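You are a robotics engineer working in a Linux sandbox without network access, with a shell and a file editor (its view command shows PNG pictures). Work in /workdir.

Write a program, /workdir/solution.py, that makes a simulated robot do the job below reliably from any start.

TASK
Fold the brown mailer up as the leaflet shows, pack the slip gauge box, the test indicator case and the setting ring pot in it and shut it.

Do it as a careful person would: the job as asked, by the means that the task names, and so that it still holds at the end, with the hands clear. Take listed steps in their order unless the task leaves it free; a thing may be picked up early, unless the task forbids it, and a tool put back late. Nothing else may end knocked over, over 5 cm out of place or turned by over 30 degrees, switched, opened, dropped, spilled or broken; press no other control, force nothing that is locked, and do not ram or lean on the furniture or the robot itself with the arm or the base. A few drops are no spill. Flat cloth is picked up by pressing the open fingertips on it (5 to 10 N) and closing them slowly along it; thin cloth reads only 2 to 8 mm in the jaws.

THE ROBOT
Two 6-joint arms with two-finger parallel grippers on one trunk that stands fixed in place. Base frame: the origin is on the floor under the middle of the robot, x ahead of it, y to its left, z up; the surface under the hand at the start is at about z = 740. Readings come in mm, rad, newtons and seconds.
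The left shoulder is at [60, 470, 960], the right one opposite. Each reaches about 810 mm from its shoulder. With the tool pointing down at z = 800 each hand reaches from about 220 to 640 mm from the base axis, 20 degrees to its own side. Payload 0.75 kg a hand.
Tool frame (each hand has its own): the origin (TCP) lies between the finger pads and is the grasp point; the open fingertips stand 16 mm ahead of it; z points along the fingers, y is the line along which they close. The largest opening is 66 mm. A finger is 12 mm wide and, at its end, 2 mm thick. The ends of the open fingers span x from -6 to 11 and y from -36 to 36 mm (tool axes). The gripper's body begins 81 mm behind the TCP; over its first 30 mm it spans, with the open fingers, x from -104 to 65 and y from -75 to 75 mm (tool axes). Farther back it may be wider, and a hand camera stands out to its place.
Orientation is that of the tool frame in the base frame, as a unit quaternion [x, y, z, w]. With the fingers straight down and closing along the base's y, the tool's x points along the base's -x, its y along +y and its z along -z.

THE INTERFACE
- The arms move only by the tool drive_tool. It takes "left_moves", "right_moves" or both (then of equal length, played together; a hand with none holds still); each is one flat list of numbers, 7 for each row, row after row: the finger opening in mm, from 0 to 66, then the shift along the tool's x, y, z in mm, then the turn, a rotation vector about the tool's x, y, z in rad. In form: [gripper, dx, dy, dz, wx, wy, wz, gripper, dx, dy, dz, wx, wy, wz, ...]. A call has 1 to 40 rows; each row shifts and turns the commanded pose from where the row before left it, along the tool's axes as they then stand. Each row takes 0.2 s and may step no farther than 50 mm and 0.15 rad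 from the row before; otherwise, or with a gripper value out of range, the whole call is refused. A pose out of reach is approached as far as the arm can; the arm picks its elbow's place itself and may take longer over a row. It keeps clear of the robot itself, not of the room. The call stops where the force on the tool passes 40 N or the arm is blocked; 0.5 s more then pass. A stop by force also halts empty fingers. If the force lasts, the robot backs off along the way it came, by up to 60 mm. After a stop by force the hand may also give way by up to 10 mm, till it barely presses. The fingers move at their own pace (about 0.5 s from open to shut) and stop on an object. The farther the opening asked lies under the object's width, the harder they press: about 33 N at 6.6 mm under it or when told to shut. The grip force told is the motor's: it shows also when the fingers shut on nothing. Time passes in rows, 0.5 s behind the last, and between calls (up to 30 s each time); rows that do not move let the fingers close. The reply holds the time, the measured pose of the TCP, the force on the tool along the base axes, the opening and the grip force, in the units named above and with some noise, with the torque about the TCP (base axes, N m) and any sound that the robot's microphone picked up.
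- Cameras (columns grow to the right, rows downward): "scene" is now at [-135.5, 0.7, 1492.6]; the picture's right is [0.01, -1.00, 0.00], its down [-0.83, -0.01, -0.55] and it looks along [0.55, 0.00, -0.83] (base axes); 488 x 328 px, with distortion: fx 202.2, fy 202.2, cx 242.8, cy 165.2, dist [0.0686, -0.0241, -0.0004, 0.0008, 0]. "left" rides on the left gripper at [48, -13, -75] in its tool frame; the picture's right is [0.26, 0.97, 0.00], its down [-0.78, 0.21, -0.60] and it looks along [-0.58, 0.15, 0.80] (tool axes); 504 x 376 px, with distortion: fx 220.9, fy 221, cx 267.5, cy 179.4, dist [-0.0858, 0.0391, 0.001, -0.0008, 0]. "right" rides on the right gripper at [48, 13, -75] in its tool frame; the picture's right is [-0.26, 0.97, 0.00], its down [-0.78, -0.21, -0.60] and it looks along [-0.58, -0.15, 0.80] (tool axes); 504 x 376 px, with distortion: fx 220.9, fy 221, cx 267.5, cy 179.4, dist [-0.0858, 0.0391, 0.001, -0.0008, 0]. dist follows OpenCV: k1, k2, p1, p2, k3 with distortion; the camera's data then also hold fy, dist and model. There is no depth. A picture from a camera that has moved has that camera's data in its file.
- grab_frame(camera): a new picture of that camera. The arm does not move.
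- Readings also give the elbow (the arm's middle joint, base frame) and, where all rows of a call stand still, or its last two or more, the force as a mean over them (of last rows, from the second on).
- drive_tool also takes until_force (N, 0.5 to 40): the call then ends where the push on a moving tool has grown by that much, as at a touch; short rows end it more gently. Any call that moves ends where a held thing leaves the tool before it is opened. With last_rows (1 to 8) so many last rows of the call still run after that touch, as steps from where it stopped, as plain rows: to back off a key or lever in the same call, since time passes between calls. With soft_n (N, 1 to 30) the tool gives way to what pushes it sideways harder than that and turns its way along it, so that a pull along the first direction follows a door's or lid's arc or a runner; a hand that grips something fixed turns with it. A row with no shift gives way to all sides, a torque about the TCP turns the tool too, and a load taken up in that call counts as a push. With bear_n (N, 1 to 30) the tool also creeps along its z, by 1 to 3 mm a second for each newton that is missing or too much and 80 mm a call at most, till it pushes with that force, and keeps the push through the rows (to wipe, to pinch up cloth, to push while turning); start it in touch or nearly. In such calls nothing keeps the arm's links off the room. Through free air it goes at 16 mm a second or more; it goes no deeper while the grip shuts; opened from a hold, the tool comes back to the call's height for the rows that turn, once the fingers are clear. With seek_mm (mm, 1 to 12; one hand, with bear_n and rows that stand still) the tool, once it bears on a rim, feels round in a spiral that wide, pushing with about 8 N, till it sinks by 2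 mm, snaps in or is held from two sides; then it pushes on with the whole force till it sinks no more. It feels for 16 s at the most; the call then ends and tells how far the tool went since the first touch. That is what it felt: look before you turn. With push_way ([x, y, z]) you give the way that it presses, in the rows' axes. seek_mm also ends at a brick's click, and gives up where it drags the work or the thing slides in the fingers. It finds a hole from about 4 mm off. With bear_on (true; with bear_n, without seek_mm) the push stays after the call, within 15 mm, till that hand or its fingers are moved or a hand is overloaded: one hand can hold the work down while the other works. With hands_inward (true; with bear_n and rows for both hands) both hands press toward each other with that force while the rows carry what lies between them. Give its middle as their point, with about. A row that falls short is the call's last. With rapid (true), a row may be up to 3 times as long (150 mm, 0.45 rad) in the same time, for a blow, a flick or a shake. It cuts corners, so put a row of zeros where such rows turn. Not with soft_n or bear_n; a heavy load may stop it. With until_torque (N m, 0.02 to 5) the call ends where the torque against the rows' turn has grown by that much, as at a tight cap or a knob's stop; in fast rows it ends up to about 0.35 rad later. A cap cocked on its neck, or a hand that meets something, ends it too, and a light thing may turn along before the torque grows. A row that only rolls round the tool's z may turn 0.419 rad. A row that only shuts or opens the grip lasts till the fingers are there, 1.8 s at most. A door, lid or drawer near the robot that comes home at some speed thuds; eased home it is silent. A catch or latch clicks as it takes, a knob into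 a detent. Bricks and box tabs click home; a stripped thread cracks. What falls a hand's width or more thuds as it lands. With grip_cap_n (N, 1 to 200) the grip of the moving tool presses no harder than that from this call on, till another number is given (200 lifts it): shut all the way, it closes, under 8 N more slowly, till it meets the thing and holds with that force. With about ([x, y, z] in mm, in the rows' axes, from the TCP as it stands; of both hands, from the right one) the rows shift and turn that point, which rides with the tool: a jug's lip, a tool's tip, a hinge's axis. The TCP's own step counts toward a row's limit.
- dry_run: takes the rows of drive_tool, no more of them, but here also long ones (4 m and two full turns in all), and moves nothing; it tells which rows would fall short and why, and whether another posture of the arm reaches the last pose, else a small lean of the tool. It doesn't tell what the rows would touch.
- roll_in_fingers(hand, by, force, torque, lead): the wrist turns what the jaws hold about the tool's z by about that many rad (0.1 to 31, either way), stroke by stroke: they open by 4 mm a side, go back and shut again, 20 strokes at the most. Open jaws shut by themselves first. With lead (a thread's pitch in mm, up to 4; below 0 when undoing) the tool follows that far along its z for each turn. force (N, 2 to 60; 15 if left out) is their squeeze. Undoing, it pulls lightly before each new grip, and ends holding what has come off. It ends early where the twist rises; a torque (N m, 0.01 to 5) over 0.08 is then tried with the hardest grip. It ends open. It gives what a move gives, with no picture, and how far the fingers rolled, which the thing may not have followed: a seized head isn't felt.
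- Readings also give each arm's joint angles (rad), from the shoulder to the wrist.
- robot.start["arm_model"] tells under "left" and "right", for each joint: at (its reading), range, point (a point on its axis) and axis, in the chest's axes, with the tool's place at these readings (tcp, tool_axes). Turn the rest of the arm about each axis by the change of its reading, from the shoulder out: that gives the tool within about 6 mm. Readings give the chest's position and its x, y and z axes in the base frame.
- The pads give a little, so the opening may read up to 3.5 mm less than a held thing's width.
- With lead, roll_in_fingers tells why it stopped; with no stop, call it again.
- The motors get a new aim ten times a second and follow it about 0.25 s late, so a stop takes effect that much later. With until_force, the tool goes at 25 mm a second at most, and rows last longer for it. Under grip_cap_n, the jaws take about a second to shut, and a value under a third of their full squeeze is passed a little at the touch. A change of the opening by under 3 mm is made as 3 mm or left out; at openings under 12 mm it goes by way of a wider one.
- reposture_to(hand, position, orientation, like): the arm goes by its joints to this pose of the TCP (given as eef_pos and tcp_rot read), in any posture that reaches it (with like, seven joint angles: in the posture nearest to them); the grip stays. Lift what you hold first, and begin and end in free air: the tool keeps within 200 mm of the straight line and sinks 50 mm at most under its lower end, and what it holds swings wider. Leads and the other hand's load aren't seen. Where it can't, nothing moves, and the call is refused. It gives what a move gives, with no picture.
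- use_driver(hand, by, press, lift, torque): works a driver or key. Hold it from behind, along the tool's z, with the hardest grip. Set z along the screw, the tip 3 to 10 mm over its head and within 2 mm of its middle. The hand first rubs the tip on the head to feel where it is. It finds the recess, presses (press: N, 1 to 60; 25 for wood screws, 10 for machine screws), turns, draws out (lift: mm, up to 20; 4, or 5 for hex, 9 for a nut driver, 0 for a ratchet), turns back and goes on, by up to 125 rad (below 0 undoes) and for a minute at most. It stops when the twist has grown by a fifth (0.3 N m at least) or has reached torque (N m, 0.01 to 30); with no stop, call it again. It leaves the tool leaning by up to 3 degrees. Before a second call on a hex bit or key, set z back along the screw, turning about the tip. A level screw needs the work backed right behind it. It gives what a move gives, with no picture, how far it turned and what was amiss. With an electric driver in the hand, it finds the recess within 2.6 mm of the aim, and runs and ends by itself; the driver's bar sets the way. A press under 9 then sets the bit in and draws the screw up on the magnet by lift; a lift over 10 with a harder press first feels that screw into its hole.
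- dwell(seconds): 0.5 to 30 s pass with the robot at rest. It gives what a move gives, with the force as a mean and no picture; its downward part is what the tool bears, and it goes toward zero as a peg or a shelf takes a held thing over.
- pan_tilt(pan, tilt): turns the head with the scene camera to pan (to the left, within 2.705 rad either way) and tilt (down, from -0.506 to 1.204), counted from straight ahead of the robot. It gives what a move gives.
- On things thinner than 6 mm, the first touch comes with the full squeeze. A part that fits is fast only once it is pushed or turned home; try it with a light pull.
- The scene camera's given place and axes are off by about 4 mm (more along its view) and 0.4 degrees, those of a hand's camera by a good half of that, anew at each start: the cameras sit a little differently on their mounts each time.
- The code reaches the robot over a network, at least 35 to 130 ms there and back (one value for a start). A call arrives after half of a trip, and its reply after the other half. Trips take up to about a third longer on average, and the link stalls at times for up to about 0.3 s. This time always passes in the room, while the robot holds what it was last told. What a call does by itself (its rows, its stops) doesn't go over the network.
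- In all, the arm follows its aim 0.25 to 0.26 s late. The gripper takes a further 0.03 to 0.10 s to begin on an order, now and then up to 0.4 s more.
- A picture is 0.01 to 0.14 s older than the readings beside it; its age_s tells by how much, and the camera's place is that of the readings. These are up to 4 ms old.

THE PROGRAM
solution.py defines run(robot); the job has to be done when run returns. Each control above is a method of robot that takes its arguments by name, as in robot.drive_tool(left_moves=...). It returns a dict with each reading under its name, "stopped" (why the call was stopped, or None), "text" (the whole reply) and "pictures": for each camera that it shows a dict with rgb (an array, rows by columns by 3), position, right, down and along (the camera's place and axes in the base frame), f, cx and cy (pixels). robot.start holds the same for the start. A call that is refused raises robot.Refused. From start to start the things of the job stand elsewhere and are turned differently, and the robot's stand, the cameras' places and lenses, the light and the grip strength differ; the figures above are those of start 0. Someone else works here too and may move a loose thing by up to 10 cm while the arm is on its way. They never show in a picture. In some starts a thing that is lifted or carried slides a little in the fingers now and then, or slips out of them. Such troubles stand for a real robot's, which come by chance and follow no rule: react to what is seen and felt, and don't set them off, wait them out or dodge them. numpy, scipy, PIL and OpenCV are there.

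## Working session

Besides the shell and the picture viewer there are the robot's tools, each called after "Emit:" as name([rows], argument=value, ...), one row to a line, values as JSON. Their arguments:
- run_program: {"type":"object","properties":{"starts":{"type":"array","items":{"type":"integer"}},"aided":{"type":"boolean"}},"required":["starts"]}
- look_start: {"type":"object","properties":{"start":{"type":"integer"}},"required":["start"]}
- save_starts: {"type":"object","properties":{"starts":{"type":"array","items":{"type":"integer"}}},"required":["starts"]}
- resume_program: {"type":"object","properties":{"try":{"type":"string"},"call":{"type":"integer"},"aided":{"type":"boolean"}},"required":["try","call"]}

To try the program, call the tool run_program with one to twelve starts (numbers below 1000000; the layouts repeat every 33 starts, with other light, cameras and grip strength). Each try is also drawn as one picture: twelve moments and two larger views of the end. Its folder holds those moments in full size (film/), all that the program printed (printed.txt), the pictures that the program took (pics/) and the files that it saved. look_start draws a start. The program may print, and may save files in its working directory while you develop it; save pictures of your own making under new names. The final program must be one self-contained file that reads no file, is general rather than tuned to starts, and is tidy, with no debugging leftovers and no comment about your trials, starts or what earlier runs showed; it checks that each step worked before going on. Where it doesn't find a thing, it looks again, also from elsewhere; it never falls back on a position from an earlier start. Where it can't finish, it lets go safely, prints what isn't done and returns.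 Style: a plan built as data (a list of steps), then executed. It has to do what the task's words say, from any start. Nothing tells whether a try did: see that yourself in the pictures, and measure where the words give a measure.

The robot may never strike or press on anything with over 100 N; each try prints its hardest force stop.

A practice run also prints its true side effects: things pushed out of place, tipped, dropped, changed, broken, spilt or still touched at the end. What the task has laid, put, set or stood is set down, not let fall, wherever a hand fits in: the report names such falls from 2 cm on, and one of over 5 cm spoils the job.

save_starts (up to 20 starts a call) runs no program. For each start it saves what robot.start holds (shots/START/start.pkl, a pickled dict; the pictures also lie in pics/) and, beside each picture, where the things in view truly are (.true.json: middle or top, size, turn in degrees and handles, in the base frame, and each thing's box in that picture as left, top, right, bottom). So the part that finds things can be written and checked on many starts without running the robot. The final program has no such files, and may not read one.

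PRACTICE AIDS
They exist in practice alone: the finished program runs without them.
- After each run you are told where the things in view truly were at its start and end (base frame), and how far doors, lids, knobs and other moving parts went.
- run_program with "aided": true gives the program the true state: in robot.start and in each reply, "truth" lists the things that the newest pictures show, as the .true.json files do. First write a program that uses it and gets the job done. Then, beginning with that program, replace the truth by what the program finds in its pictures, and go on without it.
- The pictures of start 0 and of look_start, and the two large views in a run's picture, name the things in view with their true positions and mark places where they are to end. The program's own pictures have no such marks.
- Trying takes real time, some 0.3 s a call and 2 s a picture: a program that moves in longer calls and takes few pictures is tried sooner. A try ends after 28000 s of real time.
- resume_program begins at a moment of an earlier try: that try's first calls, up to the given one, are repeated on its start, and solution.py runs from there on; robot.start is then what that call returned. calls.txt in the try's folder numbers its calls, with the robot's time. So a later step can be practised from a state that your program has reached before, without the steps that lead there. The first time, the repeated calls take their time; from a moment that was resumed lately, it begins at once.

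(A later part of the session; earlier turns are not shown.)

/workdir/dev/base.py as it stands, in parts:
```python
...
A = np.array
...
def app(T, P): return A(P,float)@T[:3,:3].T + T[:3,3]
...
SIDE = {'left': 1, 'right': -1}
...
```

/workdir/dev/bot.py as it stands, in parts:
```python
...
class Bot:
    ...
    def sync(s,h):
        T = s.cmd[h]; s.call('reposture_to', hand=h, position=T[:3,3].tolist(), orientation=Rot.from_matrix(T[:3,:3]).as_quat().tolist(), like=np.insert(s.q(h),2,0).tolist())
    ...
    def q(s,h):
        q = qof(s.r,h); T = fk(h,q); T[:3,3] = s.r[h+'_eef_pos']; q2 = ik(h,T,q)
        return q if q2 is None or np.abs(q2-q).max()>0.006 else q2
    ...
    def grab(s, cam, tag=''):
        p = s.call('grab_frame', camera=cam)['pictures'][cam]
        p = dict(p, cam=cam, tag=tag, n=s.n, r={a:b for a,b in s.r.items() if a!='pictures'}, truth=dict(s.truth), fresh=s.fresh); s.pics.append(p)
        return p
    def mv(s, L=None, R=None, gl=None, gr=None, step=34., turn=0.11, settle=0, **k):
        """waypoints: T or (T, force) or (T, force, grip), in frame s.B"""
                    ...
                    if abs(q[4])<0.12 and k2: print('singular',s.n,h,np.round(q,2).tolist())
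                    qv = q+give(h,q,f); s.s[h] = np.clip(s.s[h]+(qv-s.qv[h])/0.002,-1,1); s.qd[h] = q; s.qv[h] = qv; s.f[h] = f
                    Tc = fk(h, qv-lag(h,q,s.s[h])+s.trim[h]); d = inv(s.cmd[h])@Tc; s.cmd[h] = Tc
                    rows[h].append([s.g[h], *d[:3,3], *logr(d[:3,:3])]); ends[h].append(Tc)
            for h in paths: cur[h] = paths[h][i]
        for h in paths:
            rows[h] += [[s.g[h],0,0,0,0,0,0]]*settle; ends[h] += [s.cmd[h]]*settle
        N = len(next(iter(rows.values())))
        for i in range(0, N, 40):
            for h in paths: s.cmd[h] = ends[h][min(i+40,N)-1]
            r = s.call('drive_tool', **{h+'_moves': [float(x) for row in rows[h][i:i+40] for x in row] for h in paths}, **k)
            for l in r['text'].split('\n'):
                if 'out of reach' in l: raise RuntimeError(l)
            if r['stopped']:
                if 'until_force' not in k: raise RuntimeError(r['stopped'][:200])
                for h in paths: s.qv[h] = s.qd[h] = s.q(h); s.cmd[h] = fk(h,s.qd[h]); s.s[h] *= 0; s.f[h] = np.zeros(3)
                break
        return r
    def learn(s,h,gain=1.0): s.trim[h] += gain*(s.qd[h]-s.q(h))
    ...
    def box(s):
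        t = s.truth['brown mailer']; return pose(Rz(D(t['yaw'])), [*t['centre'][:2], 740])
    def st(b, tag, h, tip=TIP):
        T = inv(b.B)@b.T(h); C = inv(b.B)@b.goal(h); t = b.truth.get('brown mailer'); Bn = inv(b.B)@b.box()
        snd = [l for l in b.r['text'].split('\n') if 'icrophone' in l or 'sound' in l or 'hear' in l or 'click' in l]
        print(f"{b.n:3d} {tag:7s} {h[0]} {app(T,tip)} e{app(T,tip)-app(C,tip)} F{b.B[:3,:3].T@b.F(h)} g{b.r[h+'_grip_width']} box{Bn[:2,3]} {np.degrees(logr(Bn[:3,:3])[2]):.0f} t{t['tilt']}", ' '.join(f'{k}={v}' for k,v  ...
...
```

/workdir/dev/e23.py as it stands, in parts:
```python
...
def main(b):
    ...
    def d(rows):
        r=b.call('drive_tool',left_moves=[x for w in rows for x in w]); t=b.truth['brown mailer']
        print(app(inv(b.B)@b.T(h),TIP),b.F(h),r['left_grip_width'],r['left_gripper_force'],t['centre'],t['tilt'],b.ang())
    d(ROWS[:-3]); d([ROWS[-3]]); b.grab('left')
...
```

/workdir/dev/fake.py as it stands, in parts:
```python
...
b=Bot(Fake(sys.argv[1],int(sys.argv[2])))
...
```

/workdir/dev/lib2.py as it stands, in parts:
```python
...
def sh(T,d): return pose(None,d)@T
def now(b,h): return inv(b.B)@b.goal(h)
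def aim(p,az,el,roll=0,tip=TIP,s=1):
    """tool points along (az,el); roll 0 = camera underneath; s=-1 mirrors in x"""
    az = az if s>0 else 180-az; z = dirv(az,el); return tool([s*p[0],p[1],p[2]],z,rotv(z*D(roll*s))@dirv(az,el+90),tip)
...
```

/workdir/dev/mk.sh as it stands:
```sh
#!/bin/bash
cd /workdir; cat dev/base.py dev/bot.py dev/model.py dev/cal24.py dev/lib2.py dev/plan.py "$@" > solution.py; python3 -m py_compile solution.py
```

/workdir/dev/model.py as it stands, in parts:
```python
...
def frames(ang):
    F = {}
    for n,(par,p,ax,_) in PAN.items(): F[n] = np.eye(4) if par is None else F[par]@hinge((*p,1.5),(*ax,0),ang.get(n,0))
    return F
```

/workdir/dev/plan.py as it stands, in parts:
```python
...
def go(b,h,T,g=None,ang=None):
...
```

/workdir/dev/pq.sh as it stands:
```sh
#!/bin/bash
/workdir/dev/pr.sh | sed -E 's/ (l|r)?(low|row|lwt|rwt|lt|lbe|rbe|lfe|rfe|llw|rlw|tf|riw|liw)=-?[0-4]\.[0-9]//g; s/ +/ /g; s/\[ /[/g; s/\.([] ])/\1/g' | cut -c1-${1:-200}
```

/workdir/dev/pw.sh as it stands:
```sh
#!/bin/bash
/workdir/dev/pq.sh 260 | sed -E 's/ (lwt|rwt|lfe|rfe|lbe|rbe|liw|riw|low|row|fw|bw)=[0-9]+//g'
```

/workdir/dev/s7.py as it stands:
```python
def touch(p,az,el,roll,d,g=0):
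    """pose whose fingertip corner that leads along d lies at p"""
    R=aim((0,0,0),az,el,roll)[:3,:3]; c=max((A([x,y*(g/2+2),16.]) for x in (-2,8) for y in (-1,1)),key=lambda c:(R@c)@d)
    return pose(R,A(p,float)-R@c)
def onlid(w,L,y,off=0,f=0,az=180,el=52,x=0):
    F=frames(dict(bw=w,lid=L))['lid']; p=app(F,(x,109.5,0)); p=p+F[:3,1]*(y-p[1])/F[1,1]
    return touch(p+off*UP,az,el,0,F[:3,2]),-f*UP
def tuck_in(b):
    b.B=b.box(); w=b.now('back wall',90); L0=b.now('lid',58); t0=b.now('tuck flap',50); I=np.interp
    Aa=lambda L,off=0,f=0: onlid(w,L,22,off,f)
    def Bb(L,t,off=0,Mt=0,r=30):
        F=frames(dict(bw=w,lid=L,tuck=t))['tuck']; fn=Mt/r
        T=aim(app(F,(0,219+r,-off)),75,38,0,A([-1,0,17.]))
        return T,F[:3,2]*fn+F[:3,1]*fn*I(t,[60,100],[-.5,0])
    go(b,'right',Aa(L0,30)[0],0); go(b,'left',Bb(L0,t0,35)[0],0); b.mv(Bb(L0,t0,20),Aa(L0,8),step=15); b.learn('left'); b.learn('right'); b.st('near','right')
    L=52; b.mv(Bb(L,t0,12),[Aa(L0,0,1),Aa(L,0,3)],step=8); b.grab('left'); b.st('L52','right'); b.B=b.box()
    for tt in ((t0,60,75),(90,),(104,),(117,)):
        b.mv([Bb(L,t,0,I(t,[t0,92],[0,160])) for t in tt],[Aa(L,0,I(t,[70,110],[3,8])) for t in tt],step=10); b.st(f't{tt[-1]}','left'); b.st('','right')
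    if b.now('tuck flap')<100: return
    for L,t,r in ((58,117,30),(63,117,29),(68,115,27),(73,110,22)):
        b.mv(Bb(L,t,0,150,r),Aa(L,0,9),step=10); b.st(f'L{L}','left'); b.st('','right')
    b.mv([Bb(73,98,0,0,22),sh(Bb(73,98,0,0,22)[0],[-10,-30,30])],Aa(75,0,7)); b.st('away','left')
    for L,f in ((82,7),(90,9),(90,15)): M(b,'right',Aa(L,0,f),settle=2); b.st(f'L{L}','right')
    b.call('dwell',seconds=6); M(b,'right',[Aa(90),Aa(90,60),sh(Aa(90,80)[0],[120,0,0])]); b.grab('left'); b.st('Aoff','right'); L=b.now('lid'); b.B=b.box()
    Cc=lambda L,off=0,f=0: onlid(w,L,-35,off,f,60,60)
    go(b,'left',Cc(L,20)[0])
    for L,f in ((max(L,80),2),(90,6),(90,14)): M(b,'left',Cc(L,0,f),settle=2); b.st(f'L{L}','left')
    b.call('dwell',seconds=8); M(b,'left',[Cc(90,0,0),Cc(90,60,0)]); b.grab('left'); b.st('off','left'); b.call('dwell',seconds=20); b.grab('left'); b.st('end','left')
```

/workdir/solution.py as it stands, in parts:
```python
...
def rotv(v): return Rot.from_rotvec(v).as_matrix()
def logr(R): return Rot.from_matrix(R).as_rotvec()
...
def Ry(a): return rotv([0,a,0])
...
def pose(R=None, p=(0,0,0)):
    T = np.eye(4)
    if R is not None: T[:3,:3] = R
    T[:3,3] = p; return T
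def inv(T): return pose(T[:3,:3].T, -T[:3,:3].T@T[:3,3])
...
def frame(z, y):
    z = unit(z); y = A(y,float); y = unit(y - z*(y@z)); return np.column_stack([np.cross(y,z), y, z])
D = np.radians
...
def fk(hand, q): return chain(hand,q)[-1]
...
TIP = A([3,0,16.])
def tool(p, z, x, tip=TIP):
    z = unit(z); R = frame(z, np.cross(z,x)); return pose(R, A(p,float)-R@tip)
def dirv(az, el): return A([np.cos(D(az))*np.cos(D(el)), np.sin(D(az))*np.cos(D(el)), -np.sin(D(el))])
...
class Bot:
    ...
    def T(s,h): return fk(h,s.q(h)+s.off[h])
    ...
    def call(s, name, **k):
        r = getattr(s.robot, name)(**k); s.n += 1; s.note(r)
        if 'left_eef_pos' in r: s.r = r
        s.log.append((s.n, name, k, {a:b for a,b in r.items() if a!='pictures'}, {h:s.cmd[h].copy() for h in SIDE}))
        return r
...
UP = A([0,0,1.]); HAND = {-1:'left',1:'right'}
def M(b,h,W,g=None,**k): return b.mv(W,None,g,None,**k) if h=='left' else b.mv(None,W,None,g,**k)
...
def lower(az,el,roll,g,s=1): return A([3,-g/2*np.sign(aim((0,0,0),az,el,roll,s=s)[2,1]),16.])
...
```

Emit:
resume_program(try="060_start24", call=320, aided=true)

```text
start 24: the program ran to its end; ended at 721 s after 23 calls; force stops 0; side effects: parcel tray was pushed out of place; parcel lid is still touched; parcel flap is still touched; picture: runs/065_start24/film.png
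truly, at the start (base frame, mm): brown mailer middle [348.0, -96.0, 741.0], turned -87.0 degrees; slip gauge box middle [553.0, 241.0, 754.0], turned -89.0 degrees; brown mailer inside top [352.0, -96.0, 743.0], turned -87.0 degrees; test indicator case middle [473.0, 246.0, 754.0], turned -98.0 degrees; setting ring pot middle [395.0, 250.0, 754.0], turned -93.0 degrees; outgoing tray middle [473.0, 246.0, 747.0], turned -93.0 degrees; red banana plug middle [552.0, 345.0, 746.0], turned -90.0 degrees; red banana plug middle [552.0, 385.0, 746.0], turned -90.0 degrees; yellow banana plug middle [552.0, 430.0, 746.0], turned -90.0 degrees; brown mailer front wall middle [265.0, -99.0, 741.0], turned to 0.0 degrees (shut 90.0, open 0.0); brown mailer left front ear middle [261.0, 20.0, 741.0], turned to -0.0 degrees (shut 90.0, open 0.0); brown mailer left outer wall middle [342.0, 29.0, 741.0], turned to -0.0 degrees (shut 90.0, open 0.0); brown mailer left inner wall middle [340.0, 88.0, 741.0], turned to 0.0 degrees (shut 90.0, open 0.0); brown mailer left wall top middle [341.0, 59.0, 741.0], turned to 0.0 degrees (shut 90.0, open 0.0); brown mailer right front ear middle [272.0, -219.0, 741.0], turned to -0.0 degrees (shut 90.0, open 0.0); brown mailer back wall middle [431.0, -92.0, 741.0], turned to -0.0 degrees (shut 90.0, open 0.0)
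truly, at the end (base frame, mm): brown mailer middle [396.0, -21.0, 741.0], turned -94.0 degrees; slip gauge box middle [397.0, -78.0, 753.0], turned 0.0 degrees; brown mailer inside top [400.0, -21.0, 743.0], turned -94.0 degrees; test indicator case middle [404.0, 31.0, 753.0], turned -8.0 degrees; setting ring pot middle [394.0, -23.0, 753.0], turned -5.0 degrees; brown mailer tuck flap middle [339.0, -17.0, 821.0], turned to 78.6 degrees (shut 90.0, open 0.0); brown mailer lid middle [402.0, -21.0, 817.0], turned to 64.9 degrees (shut 90.0, open 0.0); brown mailer front wall middle [340.0, -17.0, 768.0], turned to 89.5 degrees (shut 90.0, open 0.0); brown mailer back wall middle [452.0, -25.0, 768.0], turned to 90.5 degrees (shut 90.0, open 0.0); brown mailer right lid wing middle [387.0, -108.0, 800.0], turned to 88.0 degrees (shut 90.0, open 0.0); brown mailer right wall top middle [390.0, -116.0, 795.0], turned to 80.1 degrees (shut 90.0, open 0.0); brown mailer right inner wall middle [390.0, -112.0, 770.0], turned to 99.0 degrees (shut 90.0, open 0.0); brown mailer left lid wing middle [399.0, 67.0, 800.0], turned to 88.0 degrees (shut 90.0, open 0.0); brown mailer right outer wall middle [390.0, -119.0, 768.0], turned to 89.5 degrees (shut 90.0, open 0.0); brown mailer left wall top middle [403.0, 74.0, 795.0], turned to 79.9 degrees (shut 90.0, open 0.0); brown mailer left inner wall middle [402.0, 70.0, 770.0], turned to 99.2 degrees (shut 90.0, open 0.0)
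truly, parts that move: brown mailer front wall turns from 90 (shut) to 0 (open) degrees: 0 at the start, 0 to 89.5 on the way, 89.5 at the end; brown mailer left front ear turns from 90 (shut) to 0 (open) degrees: -0 at the start, -0 to 89.5 on the way, 89.5 at the end; brown mailer left outer wall turns from 90 (shut) to 0 (open) degrees: -0 at the start, -0 to 89.6 on the way, 89.6 at the end; brown mailer left inner wall turns from 90 (shut) to 0 (open) degrees: 0 at the start, 0 to 99.2 on the way, 99.2 at the end; brown mailer left wall top turns from 90 (shut) to 0 (open) degrees: 0 at the start, 0 to 79.9 on the way, 79.9 at the end; brown mailer right front ear turns from 90 (shut) to 0 (open) degrees: -0 at the start, -0 to -0 on the way, -0 at the end; brown mailer back wall turns from 90 (shut) to 0 (open) degrees: -0 at the start, -0 to 91.5 on the way, 90.5 at the end; brown mailer lid turns from 90 (shut) to 0 (open) degrees: 45.7 at the start, 40.1 to 68.8 on the way, 64.9 at the end
```

```bash
cd /workdir; dev/pw.sh
```

```text
/workdir/runs/065_start24
 7 push r [18.4 6.2 77.5] e[2.3 4.4 -0.3] F[0.1 1.6 4.9] g0.0 box[0 0] 0 t0 lt=69 tf=51 rlw=88 llw=88 
 9 rel r [16.7 2.5 156.2] e[0.6 0.7 -1 ] F[-0.1 0.7 -2.1] g0.0 box[0 -1] 0 t0 lt=40 tf=51 rlw=86 llw=86 
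jgo left [1.2 -0.3 2.4 1.9 -0.5 -1.5] [0.6 0.2 1.7 0.3 0.9 -1 ] [113 122 121 121 115 102 87 91 126]
700.9 [-0.6 -1.9 5.9 3.6 -5 -5.4]
jgo right [0.5 0.3 1.8 -2.2 -1 1.5] [0.5 0.2 1.8 0.4 1 -1 ] [79 136 162 176 185 183 174 158 128]
706.5 [-1.3 -0.9 2.5 -0 0.8 -0.1]
 17 near r [-4.6 23.7 105.2] e[-0.7 -0.3 -0.2] F[-0.3 0.6 0.6] g0.0 box[0 0] 0 t0 lt=40 tf=51 llw=86 
 19 L52 r [-2.3 25.6 84 ] e[1.7 1.6 -0.1] F[-0.8 1.3 4 ] g0.0 box[0 0] 0 t0 lt=51 tf=51 rlw=88 llw=88 
 20 t75 l [-1.4 -61.1 97.6] e[-0.6 -0.8 -2.2] F[-0.8 -3.1 2.7] g0.0 box[0 0] 0 t0 lt=55 tf=74 rlw=88 llw=88 
 20 r [-1.4 25 80.8] e[2.5 1 -3.2] F[0.6 -0.4 3.2] g0.0 box[0 0] 0 t0 lt=55 tf=74 rlw=88 llw=88 
 21 t90 l [-1.3 -55.9 91.2] e[-0.5 -1 -2.8] F[-3.2 -6.1 1.9] g0.0 box[0 0] 0 t0 lt=55 tf=86 rlw=88 llw=88 
 21 r [0.5 26.1 80 ] e[4.4 2.1 -4.1] F[0.5 -0.1 5.1] g0.0 box[0 0] 0 t0 lt=55 tf=86 rlw=88 llw=88 
 22 t104 l [-2.8 -48.1 87.5] e[-1.9 0.6 -2.6] F[-3.4 -5.1 2.3] g0.0 box[1 8] -3 t0 lt=57 tf=89 rlw=88 llw=88 
 22 r [3.5 31.7 79.7] e[7.4 7.7 -4.4] F[-1 4.9 6.1] g0.0 box[1 8] -3 t0 lt=57 tf=89 rlw=88 llw=88 
 23 t117 l [-2 -41.5 87.3] e[-1.2 0.8 -0.6] F[-3.6 -7.1 2.6] g0.0 box[2 13] -4 t0 lt=65 tf=80 rlw=88 llw=88 
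 23 r [5.5 31.6 76.9] e[9.5 7.6 -7.2] F[-1.2 3.9 4.5] g0.0 box[2 13] -4 t0 lt=65 tf=80 rlw=88 llw=88 
```

```bash
cd /workdir; sed -n '326,340p' runs/065_start24/calls.txt | cut -c1-100
python3 - <<'E'
s=open('/workdir/dev/s7.py').read()
i=s.index("def tuck_in"); j=s.index("    for L,f in ((82,7)")
new='''def tuck_in(b):
    b.B=b.box(); w=b.now('back wall',90); L0=b.now('lid',58); t0=b.now('tuck flap',50); I=np.interp
    Aa=lambda L,off=0,f=0: onlid(w,L,15,off,f)
    def AB(L,t,r=32,Mt=0,Ml=0,off=0):
        F=frames(dict(bw=w,lid=L,tuck=t)); h=app(F['lid'],(0,109.5,1.5)); p=app(F['tuck'],(0,219+r,-off)); q=app(F['lid'],(0,109.5+42,0))
        fb=Mt/r*(F['tuck'][:3,2]+F['tuck'][:3,1]*I(t,[60,100],[-.5,0])); fa=A([0,-.85*max(0,fb[1])-.5,0])
        fa[2]=min(-2,(Ml-np.cross(p-h,fb)[0]-np.cross(q-h,fa)[0])/(q-h)[1])
        return (aim(p,75,38,0,A([-1,0,17.])),fb),(touch(q,180,52,0,F['lid'][:3,2]),fa)
    go(b,'right',onlid(w,L0,22,30)[0],0); go(b,'left',AB(L0,t0,off=35)[0][0],0); b.mv(AB(L0,t0,off=20)[0],onlid(w,L0,22,8),step=15); b.learn('left'); b.learn('right'); b.st('near','right')
    L=52; b.mv(AB(L,t0,off=12)[0],[onlid(w,L0,22,0,1),onlid(w,L,22,0,2.5)],step=8); b.grab('left'); b.st('L52','right'); b.B=b.box()
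    def seg(P):
        W=[AB(L,t,r,I(t,[t0,92],[0,165]),I(L,[L0,70],[20,220])) for L,t,r in P]; b.mv([x[0] for x in W],[x[1] for x in W],step=10); b.st('%d/%d'%P[-1][:2],'left'); b.st('','right'); print(W[-1][0][1],W[-1][1][1]); b.learn('left',.6); b.learn('right',.6)
    for tt in ((t0,60,75),(90,),(104,),(116,),(116,)): seg([(L,t,32) for t in tt])
    if b.now('tuck flap')<100: return
    for P in ((58,116,32),(64,116,30),(69,114,27),(73,110,22)): seg([P])
    for h in SIDE: b.trim[h]*=0
    b.mv([AB(73,98,22)[0],sh(AB(73,98,22)[0][0],[-10,-30,30])],Aa(74,0,5)); b.st('away','left')
'''
open('/workdir/dev/s7.py','w').write(s[:i]+new+s[j:])
E
cat > dev/e34.py <<'E'
def main(b):
    b.sync('left'); b.sync('right'); b.grab('right'); b.grab('left'); tuck_in(b)
E
dev/mk.sh dev/s5.py dev/s6.py dev/s7.py dev/e34.py; python3 dev/fake.py 065_start24 13
```

```text
326 691.6 s drive_tool
327 695.3 s dwell
328 696.7 s drive_tool
329 696.8 s grab_frame
330 698.3 s drive_tool
331 700.9 s reposture_to
332 702.4 s drive_tool
333 706.5 s reposture_to
334 706.7 s grab_frame
335 708.9 s drive_tool
336 713.0 s drive_tool
337 714.1 s drive_tool
338 716.1 s drive_tool
339 716.2 s grab_frame
340 717.7 s drive_tool
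ok 14 calls []
```

Emit:
resume_program(try="065_start24", call=334, aided=true)

```text
start 24: the program ran to its end; ended at 723 s after 14 calls; force stops 0; side effects: parcel tray was pushed out of place; parcel lid is still touched; parcel flap is still touched; picture: runs/066_start24/film.png
truly, at the start (base frame, mm): brown mailer middle [348.0, -96.0, 741.0], turned -87.0 degrees; slip gauge box middle [553.0, 241.0, 754.0], turned -89.0 degrees; brown mailer inside top [352.0, -96.0, 743.0], turned -87.0 degrees; test indicator case middle [473.0, 246.0, 754.0], turned -98.0 degrees; setting ring pot middle [395.0, 250.0, 754.0], turned -93.0 degrees; outgoing tray middle [473.0, 246.0, 747.0], turned -93.0 degrees; red banana plug middle [552.0, 345.0, 746.0], turned -90.0 degrees; red banana plug middle [552.0, 385.0, 746.0], turned -90.0 degrees; yellow banana plug middle [552.0, 430.0, 746.0], turned -90.0 degrees; brown mailer front wall middle [265.0, -99.0, 741.0], turned to 0.0 degrees (shut 90.0, open 0.0); brown mailer left front ear middle [261.0, 20.0, 741.0], turned to -0.0 degrees (shut 90.0, open 0.0); brown mailer left outer wall middle [342.0, 29.0, 741.0], turned to -0.0 degrees (shut 90.0, open 0.0); brown mailer left inner wall middle [340.0, 88.0, 741.0], turned to 0.0 degrees (shut 90.0, open 0.0); brown mailer left wall top middle [341.0, 59.0, 741.0], turned to 0.0 degrees (shut 90.0, open 0.0); brown mailer right front ear middle [272.0, -219.0, 741.0], turned to -0.0 degrees (shut 90.0, open 0.0); brown mailer back wall middle [431.0, -92.0, 741.0], turned to -0.0 degrees (shut 90.0, open 0.0)
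truly, at the end (base frame, mm): brown mailer middle [397.0, -21.0, 741.0], turned -90.0 degrees; slip gauge box middle [401.0, -77.0, 753.0], turned 4.0 degrees; brown mailer inside top [401.0, -21.0, 743.0], turned -90.0 degrees; test indicator case middle [400.0, 33.0, 753.0], turned -4.0 degrees; setting ring pot middle [394.0, -22.0, 753.0], turned -1.0 degrees; brown mailer lid middle [404.0, -21.0, 819.0], turned to 63.5 degrees (shut 90.0, open 0.0); brown mailer tuck flap middle [341.0, -20.0, 824.0], turned to 79.5 degrees (shut 90.0, open 0.0); brown mailer front wall middle [340.0, -20.0, 768.0], turned to 89.5 degrees (shut 90.0, open 0.0); brown mailer back wall middle [453.0, -21.0, 768.0], turned to 90.5 degrees (shut 90.0, open 0.0); brown mailer right lid wing middle [394.0, -108.0, 802.0], turned to 87.9 degrees (shut 90.0, open 0.0); brown mailer left lid wing middle [394.0, 67.0, 802.0], turned to 87.9 degrees (shut 90.0, open 0.0); brown mailer right wall top middle [397.0, -116.0, 795.0], turned to 80.2 degrees (shut 90.0, open 0.0); brown mailer left wall top middle [397.0, 75.0, 795.0], turned to 79.9 degrees (shut 90.0, open 0.0); brown mailer right inner wall middle [397.0, -112.0, 770.0], turned to 99.0 degrees (shut 90.0, open 0.0); brown mailer left inner wall middle [397.0, 71.0, 770.0], turned to 99.2 degrees (shut 90.0, open 0.0); brown mailer right outer wall middle [397.0, -119.0, 768.0], turned to 89.5 degrees (shut 90.0, open 0.0)
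truly, parts that move: brown mailer front wall turns from 90 (shut) to 0 (open) degrees: 0 at the start, 0 to 89.5 on the way, 89.5 at the end; brown mailer left front ear turns from 90 (shut) to 0 (open) degrees: -0 at the start, -0 to -0 on the way, -0 at the end; brown mailer left outer wall turns from 90 (shut) to 0 (open) degrees: -0 at the start, -0 to 89.6 on the way, 89.6 at the end; brown mailer left inner wall turns from 90 (shut) to 0 (open) degrees: 0 at the start, 0 to 99.2 on the way, 99.2 at the end; brown mailer left wall top turns from 90 (shut) to 0 (open) degrees: 0 at the start, 0 to 79.9 on the way, 79.9 at the end; brown mailer right front ear turns from 90 (shut) to 0 (open) degrees: -0 at the start, -0 to -0 on the way, -0 at the end; brown mailer back wall turns from 90 (shut) to 0 (open) degrees: -0 at the start, -0 to 91.5 on the way, 90.5 at the end; brown mailer lid turns from 90 (shut) to 0 (open) degrees: 45.7 at the start, 40.1 to 68.8 on the way, 63.5 at the end
```

```bash
cd /workdir; dev/pw.sh
```

```text
/workdir/runs/066_start24
 7 near r [-4.4 24.2 109 ] e[-0.4 0.2 0.2] F[-0.8 1 1 ] g0.0 box[0 0] 0 t0 llw=86 rlw=86 tf=51 lt=40 
 9 L52 r [-2.6 26.2 85.5] e[1.4 2.2 -0.9] F[-0.5 1.8 3.2] g0.0 box[0 0] 0 t0 llw=87 rlw=87 tf=51 lt=48 
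 10 52/75 l [0.1 -59.5 101.3] e[1 -0.1 0 ] F[1 -2.5 2.7] g0.0 box[0 0] 0 t0 llw=88 rlw=88 tf=77 lt=52 
 10 r [-4.4 24.4 84.2] e[-0.4 -2 -0.5] F[1.5 2.2 0.8] g0.0 box[0 0] 0 t0 llw=88 rlw=88 tf=77 lt=52 
[0 2.6 -1.8] [0 -2.7 -2 ]
 11 52/90 l [-0.9 -55.7 92.9] e[-0 -1.8 -2.1] F[-1.9 -4.9 2.2] g0.0 box[0 0] 0 t0 llw=88 rlw=88 tf=87 lt=53 
 11 r [-5.6 22.3 83.8] e[-1.7 -4 -0.8] F[1.6 2.3 3 ] g0.0 box[0 0] 0 t0 llw=88 rlw=88 tf=87 lt=53 
[0 4.2 -2.5] [0 -4.1 -2 ]
 12 52/104 l [-0.8 -50.3 89.5] e[0 -3 -1.3] F[-3.8 -6.5 1.9] g0.0 box[0 0] 0 t0 llw=88 rlw=88 tf=100 lt=53 
 12 r [-5.6 22.3 83.7] e[-1.7 -4 -0.9] F[0.6 2.6 3.4] g0.0 box[0 0] 0 t0 llw=88 rlw=88 tf=100 lt=53 
[0 4.7 -2.1] [0 -4.5 -2 ]
 13 52/116 l [0.2 -41.6 90.2] e[1 -0.5 1.8] F[-4 -8.2 3.5] g0.0 box[1 12] 0 t0 llw=88 rlw=88 tf=83 lt=62 
 13 r [-4.3 23 82.6] e[-0.4 -3.4 -2 ] F[2.6 2 3.2] g0.0 box[1 12] 0 t0 llw=88 rlw=88 tf=83 lt=62 
[0 5 -1.1] [0 -4.8 -2 ]
 14 52/116 l [1.2 -39.5 90.5] e[2.1 1.6 2.1] F[-1.3 -6.5 2.3] g0.0 box[2 14] 0 t0 llw=88 rlw=88 tf=80 lt=64 
 14 r [-3.5 23.8 82.5] e[0.4 -2.5 -2.1] F[3.1 2.8 4.2] g0.0 box[2 14] 0 t0 llw=88 rlw=88 tf=80 lt=64 
[0 5 -1.1] [0 -4.8 -2 ]
```

```bash
cd /workdir
python3 - <<'E'
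s=open('/workdir/dev/s7.py').read()
i=s.index("def tuck_in")
new='''def tuck_in(b):
    b.B=b.box(); w=b.now('back wall',90); L0=b.now('lid',40); t0=b.now('tuck flap',50); I=np.interp
    def K(L,t,rt=32,gap=0,Mt=0,Ml=0,off=0,el=None):
        F=frames(dict(bw=w,lid=L,tuck=t)); p=app(F['tuck'],(0,219+rt,-off)); n=F['lid'][:3,2]; el=I(t,[50,110],[88,68])-max(0,L-50)*.8 if el is None else el
        y=dirv(90,el-90); g=min(66,(app(F['lid'],(0,219,-gap))-p)@n/(y@n)); R=tool((0,0,0),dirv(90,el)+[.3,0,0],(-1,0,0))[:3,:3]; R=frame(R[:,2],y*np.sign(R[1,1]))
        fn=Mt/rt; fl=max(0,(Ml-fn*(rt+109.5*np.cos(D(t))))/75)*(gap<2)
        return pose(R,p+y*g/2-R@[3,0,15]),fn*(F['tuck'][:3,2]+F['tuck'][:3,1]*I(t,[60,100],[-.4,0]))+n*fl,g
    S=lambda y,z: pose(rotv([D(-12),0,0])@aim((0,0,0),180,80,90)[:3,:3],(0,y,z))@pose(None,-TIP)
    go(b,'right',S(85,110),60); M(b,'right',[S(72,20),S(66,8)],step=20); b.learn('right'); M(b,'right',[S(62,6),S(62,0),(S(62,0),-10*UP)],step=4); b.st('stop','right')
    W=K(L0,t0,gap=10,off=25); go(b,'left',sh(W[0],20*UP),W[2]); M(b,'left',K(L0,t0,gap=10,off=10)); b.grab('left'); b.learn('left'); b.B=b.box()
    def seg(P):
        W=[K(L,t,r,gap,I(t,[t0,92],[0,175]),I(L,[L0,70],[20,220])) for L,t,r,gap in P]; M(b,'left',W,step=10); b.st('%d/%d'%P[-1][:2],'left'); print(W[-1][1:],inv(b.B)@b.T('left')[:,2]); b.learn('left',.5)
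    seg([(L0,t0,32,10),(L0+4,62,32,10),(48,75,32,10)]); seg([(49,90,32,8)]); seg([(50,104,32,3)]); seg([(51,116,32,0)]); seg([(52,116,32,0)])
    if b.now('tuck flap')<100: return
    for P in ((58,116,32,0),(64,116,30,0),(69,114,27,0),(73,110,22,0)): seg([P])
    b.trim['left']*=0
    def Aa(L,g,off=0,f=0,el=70):
        F=frames(dict(bw=w,lid=L))['lid']; T=tool((0,0,0),dirv(90,el)+[.3,0,0],(-1,0,0)); R=frame(T[:3,2],dirv(90,el-90)*np.sign(T[1,1])); tip=A([3,g/2*np.sign(R[1,1]),16])
        return pose(R,app(F,(0,219-30,-off))-R@tip),F[:3,2]*f,g
    M(b,'left',[Aa(74,44,0,2.5,55),Aa(76,56,0,3,75)]); b.st('away','left')
    for L,f in ((82,4),(87,5),(90,8),(90,12)): M(b,'left',Aa(L,56,0,f,80),settle=2); b.st(f'L{L}','left')
    b.call('dwell',seconds=8); b.mv([Aa(90,56,0,0,80),Aa(90,56,80,0,80)],[S(62,0),S(85,110)]); b.grab('right'); b.grab('left'); b.st('off','left'); b.call('dwell',seconds=20); b.grab('left'); b.st('end','left')
'''
open('/workdir/dev/s7.py','w').write(s[:i]+new)
E
dev/mk.sh dev/s5.py dev/s6.py dev/s7.py dev/e34.py; sed -i "s/b.now('tuck flap')<100/b.now('tuck flap')<10/" solution.py;  python3 dev/fake.py 065_start24 13; dev/mk.sh dev/s5.py dev/s6.py dev/s7.py dev/e34.py
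```

```text
Traceback (most recent call last):
  File "/workdir/dev/fake.py", line 30, in <module>
    with contextlib.redirect_stdout(o): main(b)
                                        ~~~~^^^
  File "<string>", line 427, in main
  File "<string>", line 412, in tuck_in
  File "<string>", line 281, in go
RuntimeError: go: unreachable right None
 4
```

```bash
cd /workdir; python3 - <<'E'
s=open('/workdir/dev/s7.py').read()
s=s.replace("S=lambda y,z: pose(rotv([D(-12),0,0])@aim((0,0,0),180,80,90)[:3,:3],(0,y,z))@pose(None,-TIP)","S=lambda y,z: pose(rotv([D(-12),0,0])@aim((0,0,0),180,66,90)[:3,:3],(28,y,z))@pose(None,-lower(180,66,90,60))")
s=s.replace("S(85,110)","S(80,100)")
open('/workdir/dev/s7.py','w').write(s)
E
dev/mk.sh dev/s5.py dev/s6.py dev/s7.py dev/e34.py; sed -i "s/b.now('tuck flap')<100/b.now('tuck flap')<10/" solution.py;  python3 dev/fake.py 065_start24 13; dev/mk.sh dev/s5.py dev/s6.py dev/s7.py dev/e34.py
```

```text
ok 30 calls []
```

Emit:
resume_program(try="065_start24", call=334, aided=true)

```text
start 24: the program ran to its end; ended at 732 s after 18 calls; force stops 0; side effects: parcel tray was pushed out of place; parcel lid is still touched; parcel flap is still touched; picture: runs/067_start24/film.png
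truly, at the start (base frame, mm): brown mailer middle [348.0, -96.0, 741.0], turned -87.0 degrees; slip gauge box middle [553.0, 241.0, 754.0], turned -89.0 degrees; brown mailer inside top [352.0, -96.0, 743.0], turned -87.0 degrees; test indicator case middle [473.0, 246.0, 754.0], turned -98.0 degrees; setting ring pot middle [395.0, 250.0, 754.0], turned -93.0 degrees; outgoing tray middle [473.0, 246.0, 747.0], turned -93.0 degrees; red banana plug middle [552.0, 345.0, 746.0], turned -90.0 degrees; red banana plug middle [552.0, 385.0, 746.0], turned -90.0 degrees; yellow banana plug middle [552.0, 430.0, 746.0], turned -90.0 degrees; brown mailer front wall middle [265.0, -99.0, 741.0], turned to 0.0 degrees (shut 90.0, open 0.0); brown mailer left front ear middle [261.0, 20.0, 741.0], turned to -0.0 degrees (shut 90.0, open 0.0); brown mailer left outer wall middle [342.0, 29.0, 741.0], turned to -0.0 degrees (shut 90.0, open 0.0); brown mailer left inner wall middle [340.0, 88.0, 741.0], turned to 0.0 degrees (shut 90.0, open 0.0); brown mailer left wall top middle [341.0, 59.0, 741.0], turned to 0.0 degrees (shut 90.0, open 0.0); brown mailer right front ear middle [272.0, -219.0, 741.0], turned to -0.0 degrees (shut 90.0, open 0.0); brown mailer back wall middle [431.0, -92.0, 741.0], turned to -0.0 degrees (shut 90.0, open 0.0)
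truly, at the end (base frame, mm): brown mailer back wall middle [443.0, -23.0, 768.0], turned to 91.4 degrees (shut 90.0, open 0.0); brown mailer tuck flap middle [339.0, -11.0, 807.0], turned to 106.8 degrees (shut 90.0, open 0.0); brown mailer lid middle [391.0, -17.0, 813.0], turned to 69.4 degrees (shut 90.0, open 0.0); brown mailer front wall middle [331.0, -10.0, 768.0], turned to 89.5 degrees (shut 90.0, open 0.0); brown mailer left wall top middle [398.0, 78.0, 795.0], turned to 79.9 degrees (shut 90.0, open 0.0); brown mailer left inner wall middle [398.0, 74.0, 770.0], turned to 99.2 degrees (shut 90.0, open 0.0); brown mailer left outer wall middle [399.0, 81.0, 768.0], turned to 89.6 degrees (shut 90.0, open 0.0); leaflet middle [809.0, -54.0, 873.0], turned -72.0 degrees; outgoing tray middle [356.0, 331.0, 747.0], turned -90.0 degrees; black banana plug middle [552.0, -425.0, 746.0], turned -90.0 degrees; black banana plug middle [552.0, -465.0, 746.0], turned -90.0 degrees
truly, parts that move: brown mailer front wall turns from 90 (shut) to 0 (open) degrees: 0 at the start, 0 to 89.5 on the way, 89.5 at the end; brown mailer left front ear turns from 90 (shut) to 0 (open) degrees: -0 at the start, -0 to -0 on the way, -0 at the end; brown mailer left outer wall turns from 90 (shut) to 0 (open) degrees: -0 at the start, -0 to 89.6 on the way, 89.6 at the end; brown mailer left inner wall turns from 90 (shut) to 0 (open) degrees: 0 at the start, 0 to 99.2 on the way, 99.2 at the end; brown mailer left wall top turns from 90 (shut) to 0 (open) degrees: 0 at the start, 0 to 79.9 on the way, 79.9 at the end; brown mailer right front ear turns from 90 (shut) to 0 (open) degrees: -0 at the start, -0 to -0 on the way, -0 at the end; brown mailer back wall turns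 from 90 (shut) to 0 (open) degrees: -0 at the start, -0 to 91.4 on the way, 91.4 at the end; brown mailer left lid wing turns from 90 (shut) to 0 (open) degrees: 86.3 at the start, 86.3 to 86.3 on the way, 86.3 at the end
```

```bash
cd /workdir; dev/pw.sh
```

```text
/workdir/runs/067_start24
 7 stop r [4.4 69.3 13.6] e[3.8 4.8 1.7] F[2.4 0.4 16.3] g59.3 box[-1 -3] -1 t0 llw=86 rlw=86 tf=51 lt=40 
 11 48/75 l [0.2 -25.6 116.3] e[-0.1 0.6 0.8] F[4.3 0.8 2 ] g53.8 box[0 0] 0 t0 rlw=87 tf=77 lt=47 
(array([0 , 2.4, -2.2]), np.float64(53.08552752524762)) [0.3 0.2 -0.9 0 ]
 12 49/90 l [-4.5 -17.9 107.4] e[-4.8 6.1 -1.4] F[4.9 -0.5 -0.1] g50.3 box[-1.1 6 ] -4 t0 rlw=87 tf=93 lt=50 
(array([0 , 4.3, -3 ]), np.float64(49.86321997765917)) [0.3 0.3 -0.9 0 ]
 13 50/104 l [-4.8 -16.3 103 ] e[-5.1 6.7 0 ] F[2 -0.5 1 ] g41.7 box[-2.1 7 ] -5 t0 rlw=88 tf=105 lt=50 
(array([0 , 4.9, -2.4]), np.float64(41.468005357923964)) [0.3 0.3 -0.9 0 ]
 14 51/116 l [-4.4 -18.2 96.9] e[-4.7 2.5 -1.6] F[-2.3 -3.7 4.9] g35.9 box[-2.1 8 ] -5 t0 rlw=88 tf=110 lt=53 
(array([0 , 3.8, -3.1]), np.float64(35.083223751490294)) [0.3 0.4 -0.9 0 ]
 15 52/116 l [-3.9 -17.9 96.6] e[-4.2 3.5 -0.5] F[-3.7 -2.5 4.7] g35.9 box[-2.1 8 ] -5 t0 rlw=88 tf=112 lt=54 
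(array([0 , 3.8, -3.1]), np.float64(35.14922567429125)) [0.3 0.4 -0.9 0 ]
 16 58/116 l [-2 -21.8 86.9] e[-2.3 3.3 -1.6] F[-3.7 -2.1 4.6] g35.9 box[-2.1 8 ] -5 t0 rlw=88 tf=112 lt=60 
(array([0 , 3.8, -3.1]), np.float64(35.5596854594094)) [0.3 0.5 -0.8 0 ]
 17 64/116 l [-1.9 -24.3 80 ] e[-2.2 4.4 -1 ] F[-0.6 -0.5 3.2] g34.7 box[-2.1 8 ] -5 t0 rlw=88 tf=113 lt=65 
(array([0 , 4.2, -3.4]), np.float64(33.903070694241364)) [0.3 0.5 -0.8 0 ]
ERR RuntimeError('stopped in row 1 (left hand): the held thing left the tool; the commanded pose is now the measured one')
```

```bash
cd /workdir; python3 - <<'E'
import pickle
L=pickle.load(open('/workdir/runs/067_start24/log.pkl','rb'))['log']
print(L[-1][3]['text'][:900]); print(L[-2][3]['left_gripper_force'],L[-3][3]['left_gripper_force'],L[-4][3]['left_gripper_force'])
s=open('/workdir/dev/bot.py').read()
old=s[s.index("        for i in range(0, N, 40):"):s.index("            for l in r['text'].split")]
new='''        i = 0
        while i < N:
            for h in paths: s.cmd[h] = ends[h][min(i+40,N)-1]
            r = s.call('drive_tool', **{h+'_moves': [float(x) for row in rows[h][i:i+40] for x in row] for h in paths}, **k)
            if r['stopped'] and 'left the tool' in r['stopped']:
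                print('!',r['stopped'][:60]); i += int(r['stopped'].split('row ')[1].split()[0].strip(':'))-1
                for h in paths: d = inv(fk(h,s.q(h)))@ends[h][i]; rows[h][i][1:] = [*d[:3,3], *logr(d[:3,:3])]
                continue
            i += 40
'''
open('/workdir/dev/bot.py','w').write(s.replace(old,new))
s=open('/workdir/dev/s7.py').read()
s=s.replace("pose(rotv([D(-12),0,0])@aim((0,0,0),180,66,90)[:3,:3],(28,y,z))","pose(aim((0,0,0),180,66,90)[:3,:3]@Ry(D(12)*np.sign(-aim((0,0,0),180,66,90)[1,0])),(28,y,z))")
open('/workdir/dev/s7.py','w').write(s)
E
dev/mk.sh dev/s5.py dev/s6.py dev/s7.py dev/e34.py; python3 - <<'E'
exec(open('/workdir/solution.py').read())
R=aim((0,0,0),180,66,90)[:3,:3]; print(np.round(R,2).tolist()); print(np.round(R@Ry(D(12)*np.sign(-R[1,0])),2).tolist())
E
```

```text
time_s: 732.2
left_eef_pos: [335.4, -14.0, 828.2]
left_tcp_rot: [0.701, 0.626, 0.112, 0.323]
left_wrist_force: [-0.1, 0.0, 1.3]
left_wrist_torque: [-0.11, -0.02, -0.07]
left_grip_width: 32.8
left_gripper_force: 3.5
left_joint angles: [1.201, 0.609, 0.0, 1.651, -0.977, 0.518, 0.3]
left_elbow: [140.1, 263.9, 1172.0]
right_eef_pos: [460.0, -31.0, 770.3]
right_tcp_rot: [0.056, 0.969, 0.213, -0.11]
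right_wrist_force: [-0.1, 0.7, 2.8]
right_wrist_torque: [-0.09, 0.0, 0.01]
right_grip_width: 60.1
right_gripper_force: 0.0
right_joint angles: [0.681, 1.026, 0.0, 0.946, 0.529, 1.1, 0.564]
right_elbow: [283.9, -289.0, 1064.1]
left joints allow a turn about the tool's z of: [3.316, -2.618]
chest position: [-0.0, -0.1, 959.9]
chest axes: [[1.0, 0.0, 0.0001], [0.0, 1.0, 0.0], [-0.0001, 0.0, 1.0]]
head pan, tilt: [0.03, 0.894]
stopped in row 1 (left hand): the held thing left the tool; the commanded po
3.2 2.2 1.6
[[0.0, -0.91, -0.41], [-1.0, -0.0, 0.0], [-0.0, 0.41, -0.91]]
[[0.08, -0.91, -0.4], [-0.98, -0.0, -0.21], [0.19, 0.41, -0.89]]
```

```bash
cd /workdir; python3 - <<'E'
import pickle
L=pickle.load(open('/workdir/runs/067_start24/log.pkl','rb'))['log']
print([l[3].get('right_wrist_force') for l in L[-4:]])
s=open('/workdir/dev/bot.py').read()
s=s.replace("                for h in paths: d = inv(fk(h,s.q(h)))@ends[h][i]","                for h in SIDE:\n                    if h not in paths: paths[h] = 0; rows[h] = [[s.g[h],0,0,0,0,0,0] for _ in range(N)]; ends[h] = [s.cmd[h]]*N\n                for h in paths: d = inv(fk(h,s.q(h)))@ends[h][i]")
open('/workdir/dev/bot.py','w').write(s)
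E
dev/mk.sh dev/s5.py dev/s6.py dev/s7.py dev/e34.py; sed -i "s/b.now('tuck flap')<100/b.now('tuck flap')<10/" solution.py;  python3 dev/fake.py 065_start24 13; dev/mk.sh dev/s5.py dev/s6.py dev/s7.py dev/e34.py
```

```text
[[-0.7, -3.2, 16.1], [1.3, -2.1, 15.9], [0.5, -1.3, 16.1], [-0.1, 0.7, 2.8]]
ok 30 calls []
```

Emit:
resume_program(try="065_start24", call=334, aided=true)

```text
start 24: the program ran to its end; ended at 775 s after 32 calls; force stops 0; side effects: parcel tray was pushed out of place; picture: runs/068_start24/film.png
truly, at the start (base frame, mm): brown mailer middle [348.0, -96.0, 741.0], turned -87.0 degrees; slip gauge box middle [553.0, 241.0, 754.0], turned -89.0 degrees; brown mailer inside top [352.0, -96.0, 743.0], turned -87.0 degrees; test indicator case middle [473.0, 246.0, 754.0], turned -98.0 degrees; setting ring pot middle [395.0, 250.0, 754.0], turned -93.0 degrees; outgoing tray middle [473.0, 246.0, 747.0], turned -93.0 degrees; red banana plug middle [552.0, 345.0, 746.0], turned -90.0 degrees; red banana plug middle [552.0, 385.0, 746.0], turned -90.0 degrees; yellow banana plug middle [552.0, 430.0, 746.0], turned -90.0 degrees; brown mailer front wall middle [265.0, -99.0, 741.0], turned to 0.0 degrees (shut 90.0, open 0.0); brown mailer left front ear middle [261.0, 20.0, 741.0], turned to -0.0 degrees (shut 90.0, open 0.0); brown mailer left outer wall middle [342.0, 29.0, 741.0], turned to -0.0 degrees (shut 90.0, open 0.0); brown mailer left inner wall middle [340.0, 88.0, 741.0], turned to 0.0 degrees (shut 90.0, open 0.0); brown mailer left wall top middle [341.0, 59.0, 741.0], turned to 0.0 degrees (shut 90.0, open 0.0); brown mailer right front ear middle [272.0, -219.0, 741.0], turned to -0.0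 degrees (shut 90.0, open 0.0); brown mailer back wall middle [431.0, -92.0, 741.0], turned to -0.0 degrees (shut 90.0, open 0.0)
truly, at the end (base frame, mm): brown mailer inside top [386.0, -17.0, 743.0], turned -93.0 degrees; brown mailer back wall middle [438.0, -20.0, 768.0], turned to 91.4 degrees (shut 90.0, open 0.0); brown mailer lid middle [383.0, -17.0, 792.0], turned to 91.0 degrees (shut 90.0, open 0.0); brown mailer front wall middle [325.0, -15.0, 768.0], turned to 89.0 degrees (shut 90.0, open 0.0); brown mailer tuck flap middle [328.0, -15.0, 767.0], turned to 88.6 degrees (shut 90.0, open 0.0); brown mailer right wall top middle [378.0, -112.0, 795.0], turned to 80.2 degrees (shut 90.0, open 0.0); brown mailer left wall top middle [387.0, 78.0, 795.0], turned to 79.9 degrees (shut 90.0, open 0.0); brown mailer right lid wing middle [378.0, -104.0, 773.0], turned to 88.8 degrees (shut 90.0, open 0.0); brown mailer right inner wall middle [378.0, -108.0, 770.0], turned to 99.0 degrees (shut 90.0, open 0.0); brown mailer left lid wing middle [386.0, 70.0, 773.0], turned to 88.8 degrees (shut 90.0, open 0.0); brown mailer right outer wall middle [378.0, -115.0, 768.0], turned to 89.6 degrees (shut 90.0, open 0.0); brown mailer left inner wall middle [386.0, 74.0, 770.0], turned to 99.2 degrees (shut 90.0, open 0.0); brown mailer left outer wall middle [387.0, 81.0, 768.0], turned to 89.6 degrees (shut 90.0, open 0.0); leaflet middle [809.0, -54.0, 873.0], turned -72.0 degrees; outgoing tray middle [356.0, 331.0, 747.0], turned -90.0 degrees; red banana plug middle [552.0, 345.0, 746.0], turned -90.0 degrees
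truly, parts that move: brown mailer front wall turns from 90 (shut) to 0 (open) degrees: 0 at the start, 0 to 89.5 on the way, 89 at the end; brown mailer left front ear turns from 90 (shut) to 0 (open) degrees: -0 at the start, -0 to -0 on the way, -0 at the end; brown mailer left outer wall turns from 90 (shut) to 0 (open) degrees: -0 at the start, -0 to 89.6 on the way, 89.6 at the end; brown mailer left inner wall turns from 90 (shut) to 0 (open) degrees: 0 at the start, 0 to 99.2 on the way, 99.2 at the end; brown mailer left wall top turns from 90 (shut) to 0 (open) degrees: 0 at the start, 0 to 79.9 on the way, 79.9 at the end; brown mailer right front ear turns from 90 (shut) to 0 (open) degrees: -0 at the start, -0 to -0 on the way, -0 at the end; brown mailer back wall turns from 90 (shut) to 0 (open) degrees: -0 at the start, -0 to 91.4 on the way, 91.4 at the end; brown mailer left lid wing turns from 90 (shut) to 0 (open) degrees: 86.3 at the start, 86.3 to 88.8 on the way, 88.8 at the end
```

```bash
cd /workdir; dev/pw.sh
```

```text
/workdir/runs/068_start24
 7 stop r [3.6 65.9 13.8] e[3 3.9 1.6] F[2.2 -0.6 18.7] g58.9 box[0 -1] -1 t0 llw=86 rlw=86 tf=51 lt=40 
 11 48/75 l [0.2 -26 116.6] e[-0.1 0.2 1.1] F[4.5 0.4 1.7] g53.8 box[0 0] 0 t0 rlw=87 tf=76 lt=47 
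(array([0 , 2.4, -2.2]), np.float64(53.08552752524762)) [0.3 0.2 -0.9 0 ]
 12 49/90 l [-2.5 -20.3 108.6] e[-2.8 3.6 -0.2] F[5 -1 1.7] g50.3 box[-1.1 3 ] -2 t0 rlw=87 tf=93 lt=49 
(array([0 , 4.3, -3 ]), np.float64(49.86321997765917)) [0.3 0.3 -0.9 0 ]
 13 50/104 l [-2.2 -18.2 104 ] e[-2.5 4.7 1 ] F[5 -0.8 1.9] g42.1 box[-1.1 3 ] -2 t0 rlw=88 tf=109 lt=50 
(array([0 , 4.9, -2.4]), np.float64(41.468005357923964)) [0.3 0.3 -0.9 0 ]
 14 51/116 l [-2.1 -21.3 96.2] e[-2.4 -0.6 -2.3] F[-1.3 -4.4 4.1] g35.9 box[-1.1 3 ] -2 t0 rlw=88 tf=114 lt=53 
(array([0 , 3.8, -3.1]), np.float64(35.083223751490294)) [0.3 0.4 -0.9 0 ]
 15 52/116 l [-1.6 -20.3 94.5] e[-1.9 1.1 -2.6] F[-0.9 -3 3.6] g35.9 box[-1.1 3 ] -2 t0 rlw=88 tf=118 lt=54 
(array([0 , 3.8, -3.1]), np.float64(35.14922567429125)) [0.3 0.4 -0.9 0 ]
 16 58/116 l [-0.9 -23.7 87.3] e[-1.2 1.4 -1.2] F[-0.4 -1.6 3.7] g35.9 box[-1.1 3 ] -2 t0 rlw=88 tf=117 lt=58 
(array([0 , 3.8, -3.1]), np.float64(35.5596854594094)) [0.3 0.5 -0.8 0 ]
 17 64/116 l [-0.9 -25.3 81.4] e[-1.2 3.4 0.4] F[0.8 -1.8 3.8] g33.9 box[-1.1 3 ] -2 t0 rlw=88 tf=120 lt=62 
(array([0 , 4.2, -3.4]), np.float64(33.903070694241364)) [0.3 0.5 -0.8 0 ]
! stopped in row 1 (left hand): the held thing left the tool; 
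 19 69/114 l [-2.5 -27.2 76.2] e[-2.8 5.5 0.7] F[0.6 -1.3 1.7] g32.4 box[-3.1 2.9] -2 t0 rlw=88 tf=122 lt=66 
(array([0 , 4.9, -3.7]), np.float64(31.50495649852327)) [0.3 0.6 -0.8 0 ]
! stopped in row 1 (left hand): the held thing left the tool; 
 21 73/110 l [-4.2 -24.9 79.2] e[-4.5 12.8 6.7] F[0.3 -1 1.6] g27.7 box[-4.1 2.9] -2 t0 rlw=88 tf=131 lt=65 
(array([0 , 6.6, -4 ]), np.float64(26.92884245195635)) [0.3 0.6 -0.7 0 ]
 22 away l [4.6 -46.7 77.9] e[4.6 0.7 9.9] F[-3.9 -2.1 3.2] g55.8 box[-2 1] -1 t0 rlw=88 tf=103 lt=68 
 23 L82 l [4.6 -50.1 70.4] e[4.6 -0.5 8.2] F[-3.7 -1.8 3.2] g55.8 box[-2 1] -1 t0 rlw=88 tf=100 lt=75 
 24 L87 l [4.9 -51 62.6] e[4.9 -0.6 7.3] F[1.5 0.1 3.8] g55.8 box[-2 1] -1 t0 rlw=88 tf=97 lt=81 
 25 L90 l [3.2 -52.1 54.7] e[3.2 -1.5 3.6] F[0.9 -0.2 4.9] g55.8 box[-2 1] -1 t0 rlw=89 tf=93 lt=87 
 26 L90 l [1.1 -53.3 50.3] e[1.1 -2.8 -0.8] F[2.1 0.3 4 ] g55.8 box[-2 1] -1 t0 rlw=89 tf=90 lt=90 
 30 off l [3.2 -49.5 140.7] e[3.2 1.1 9.5] F[0.2 1.1 -1.5] g55.8 box[-2 -0] -2 t0 llw=89 rlw=89 tf=89 lt=91 
 32 end l [4.3 -48.2 147.8] e[4.3 2.3 16.6] F[0.7 0.3 -1.5] g55.8 box[-2 -0] -2 t0 llw=89 rlw=89 tf=89 lt=91 
```

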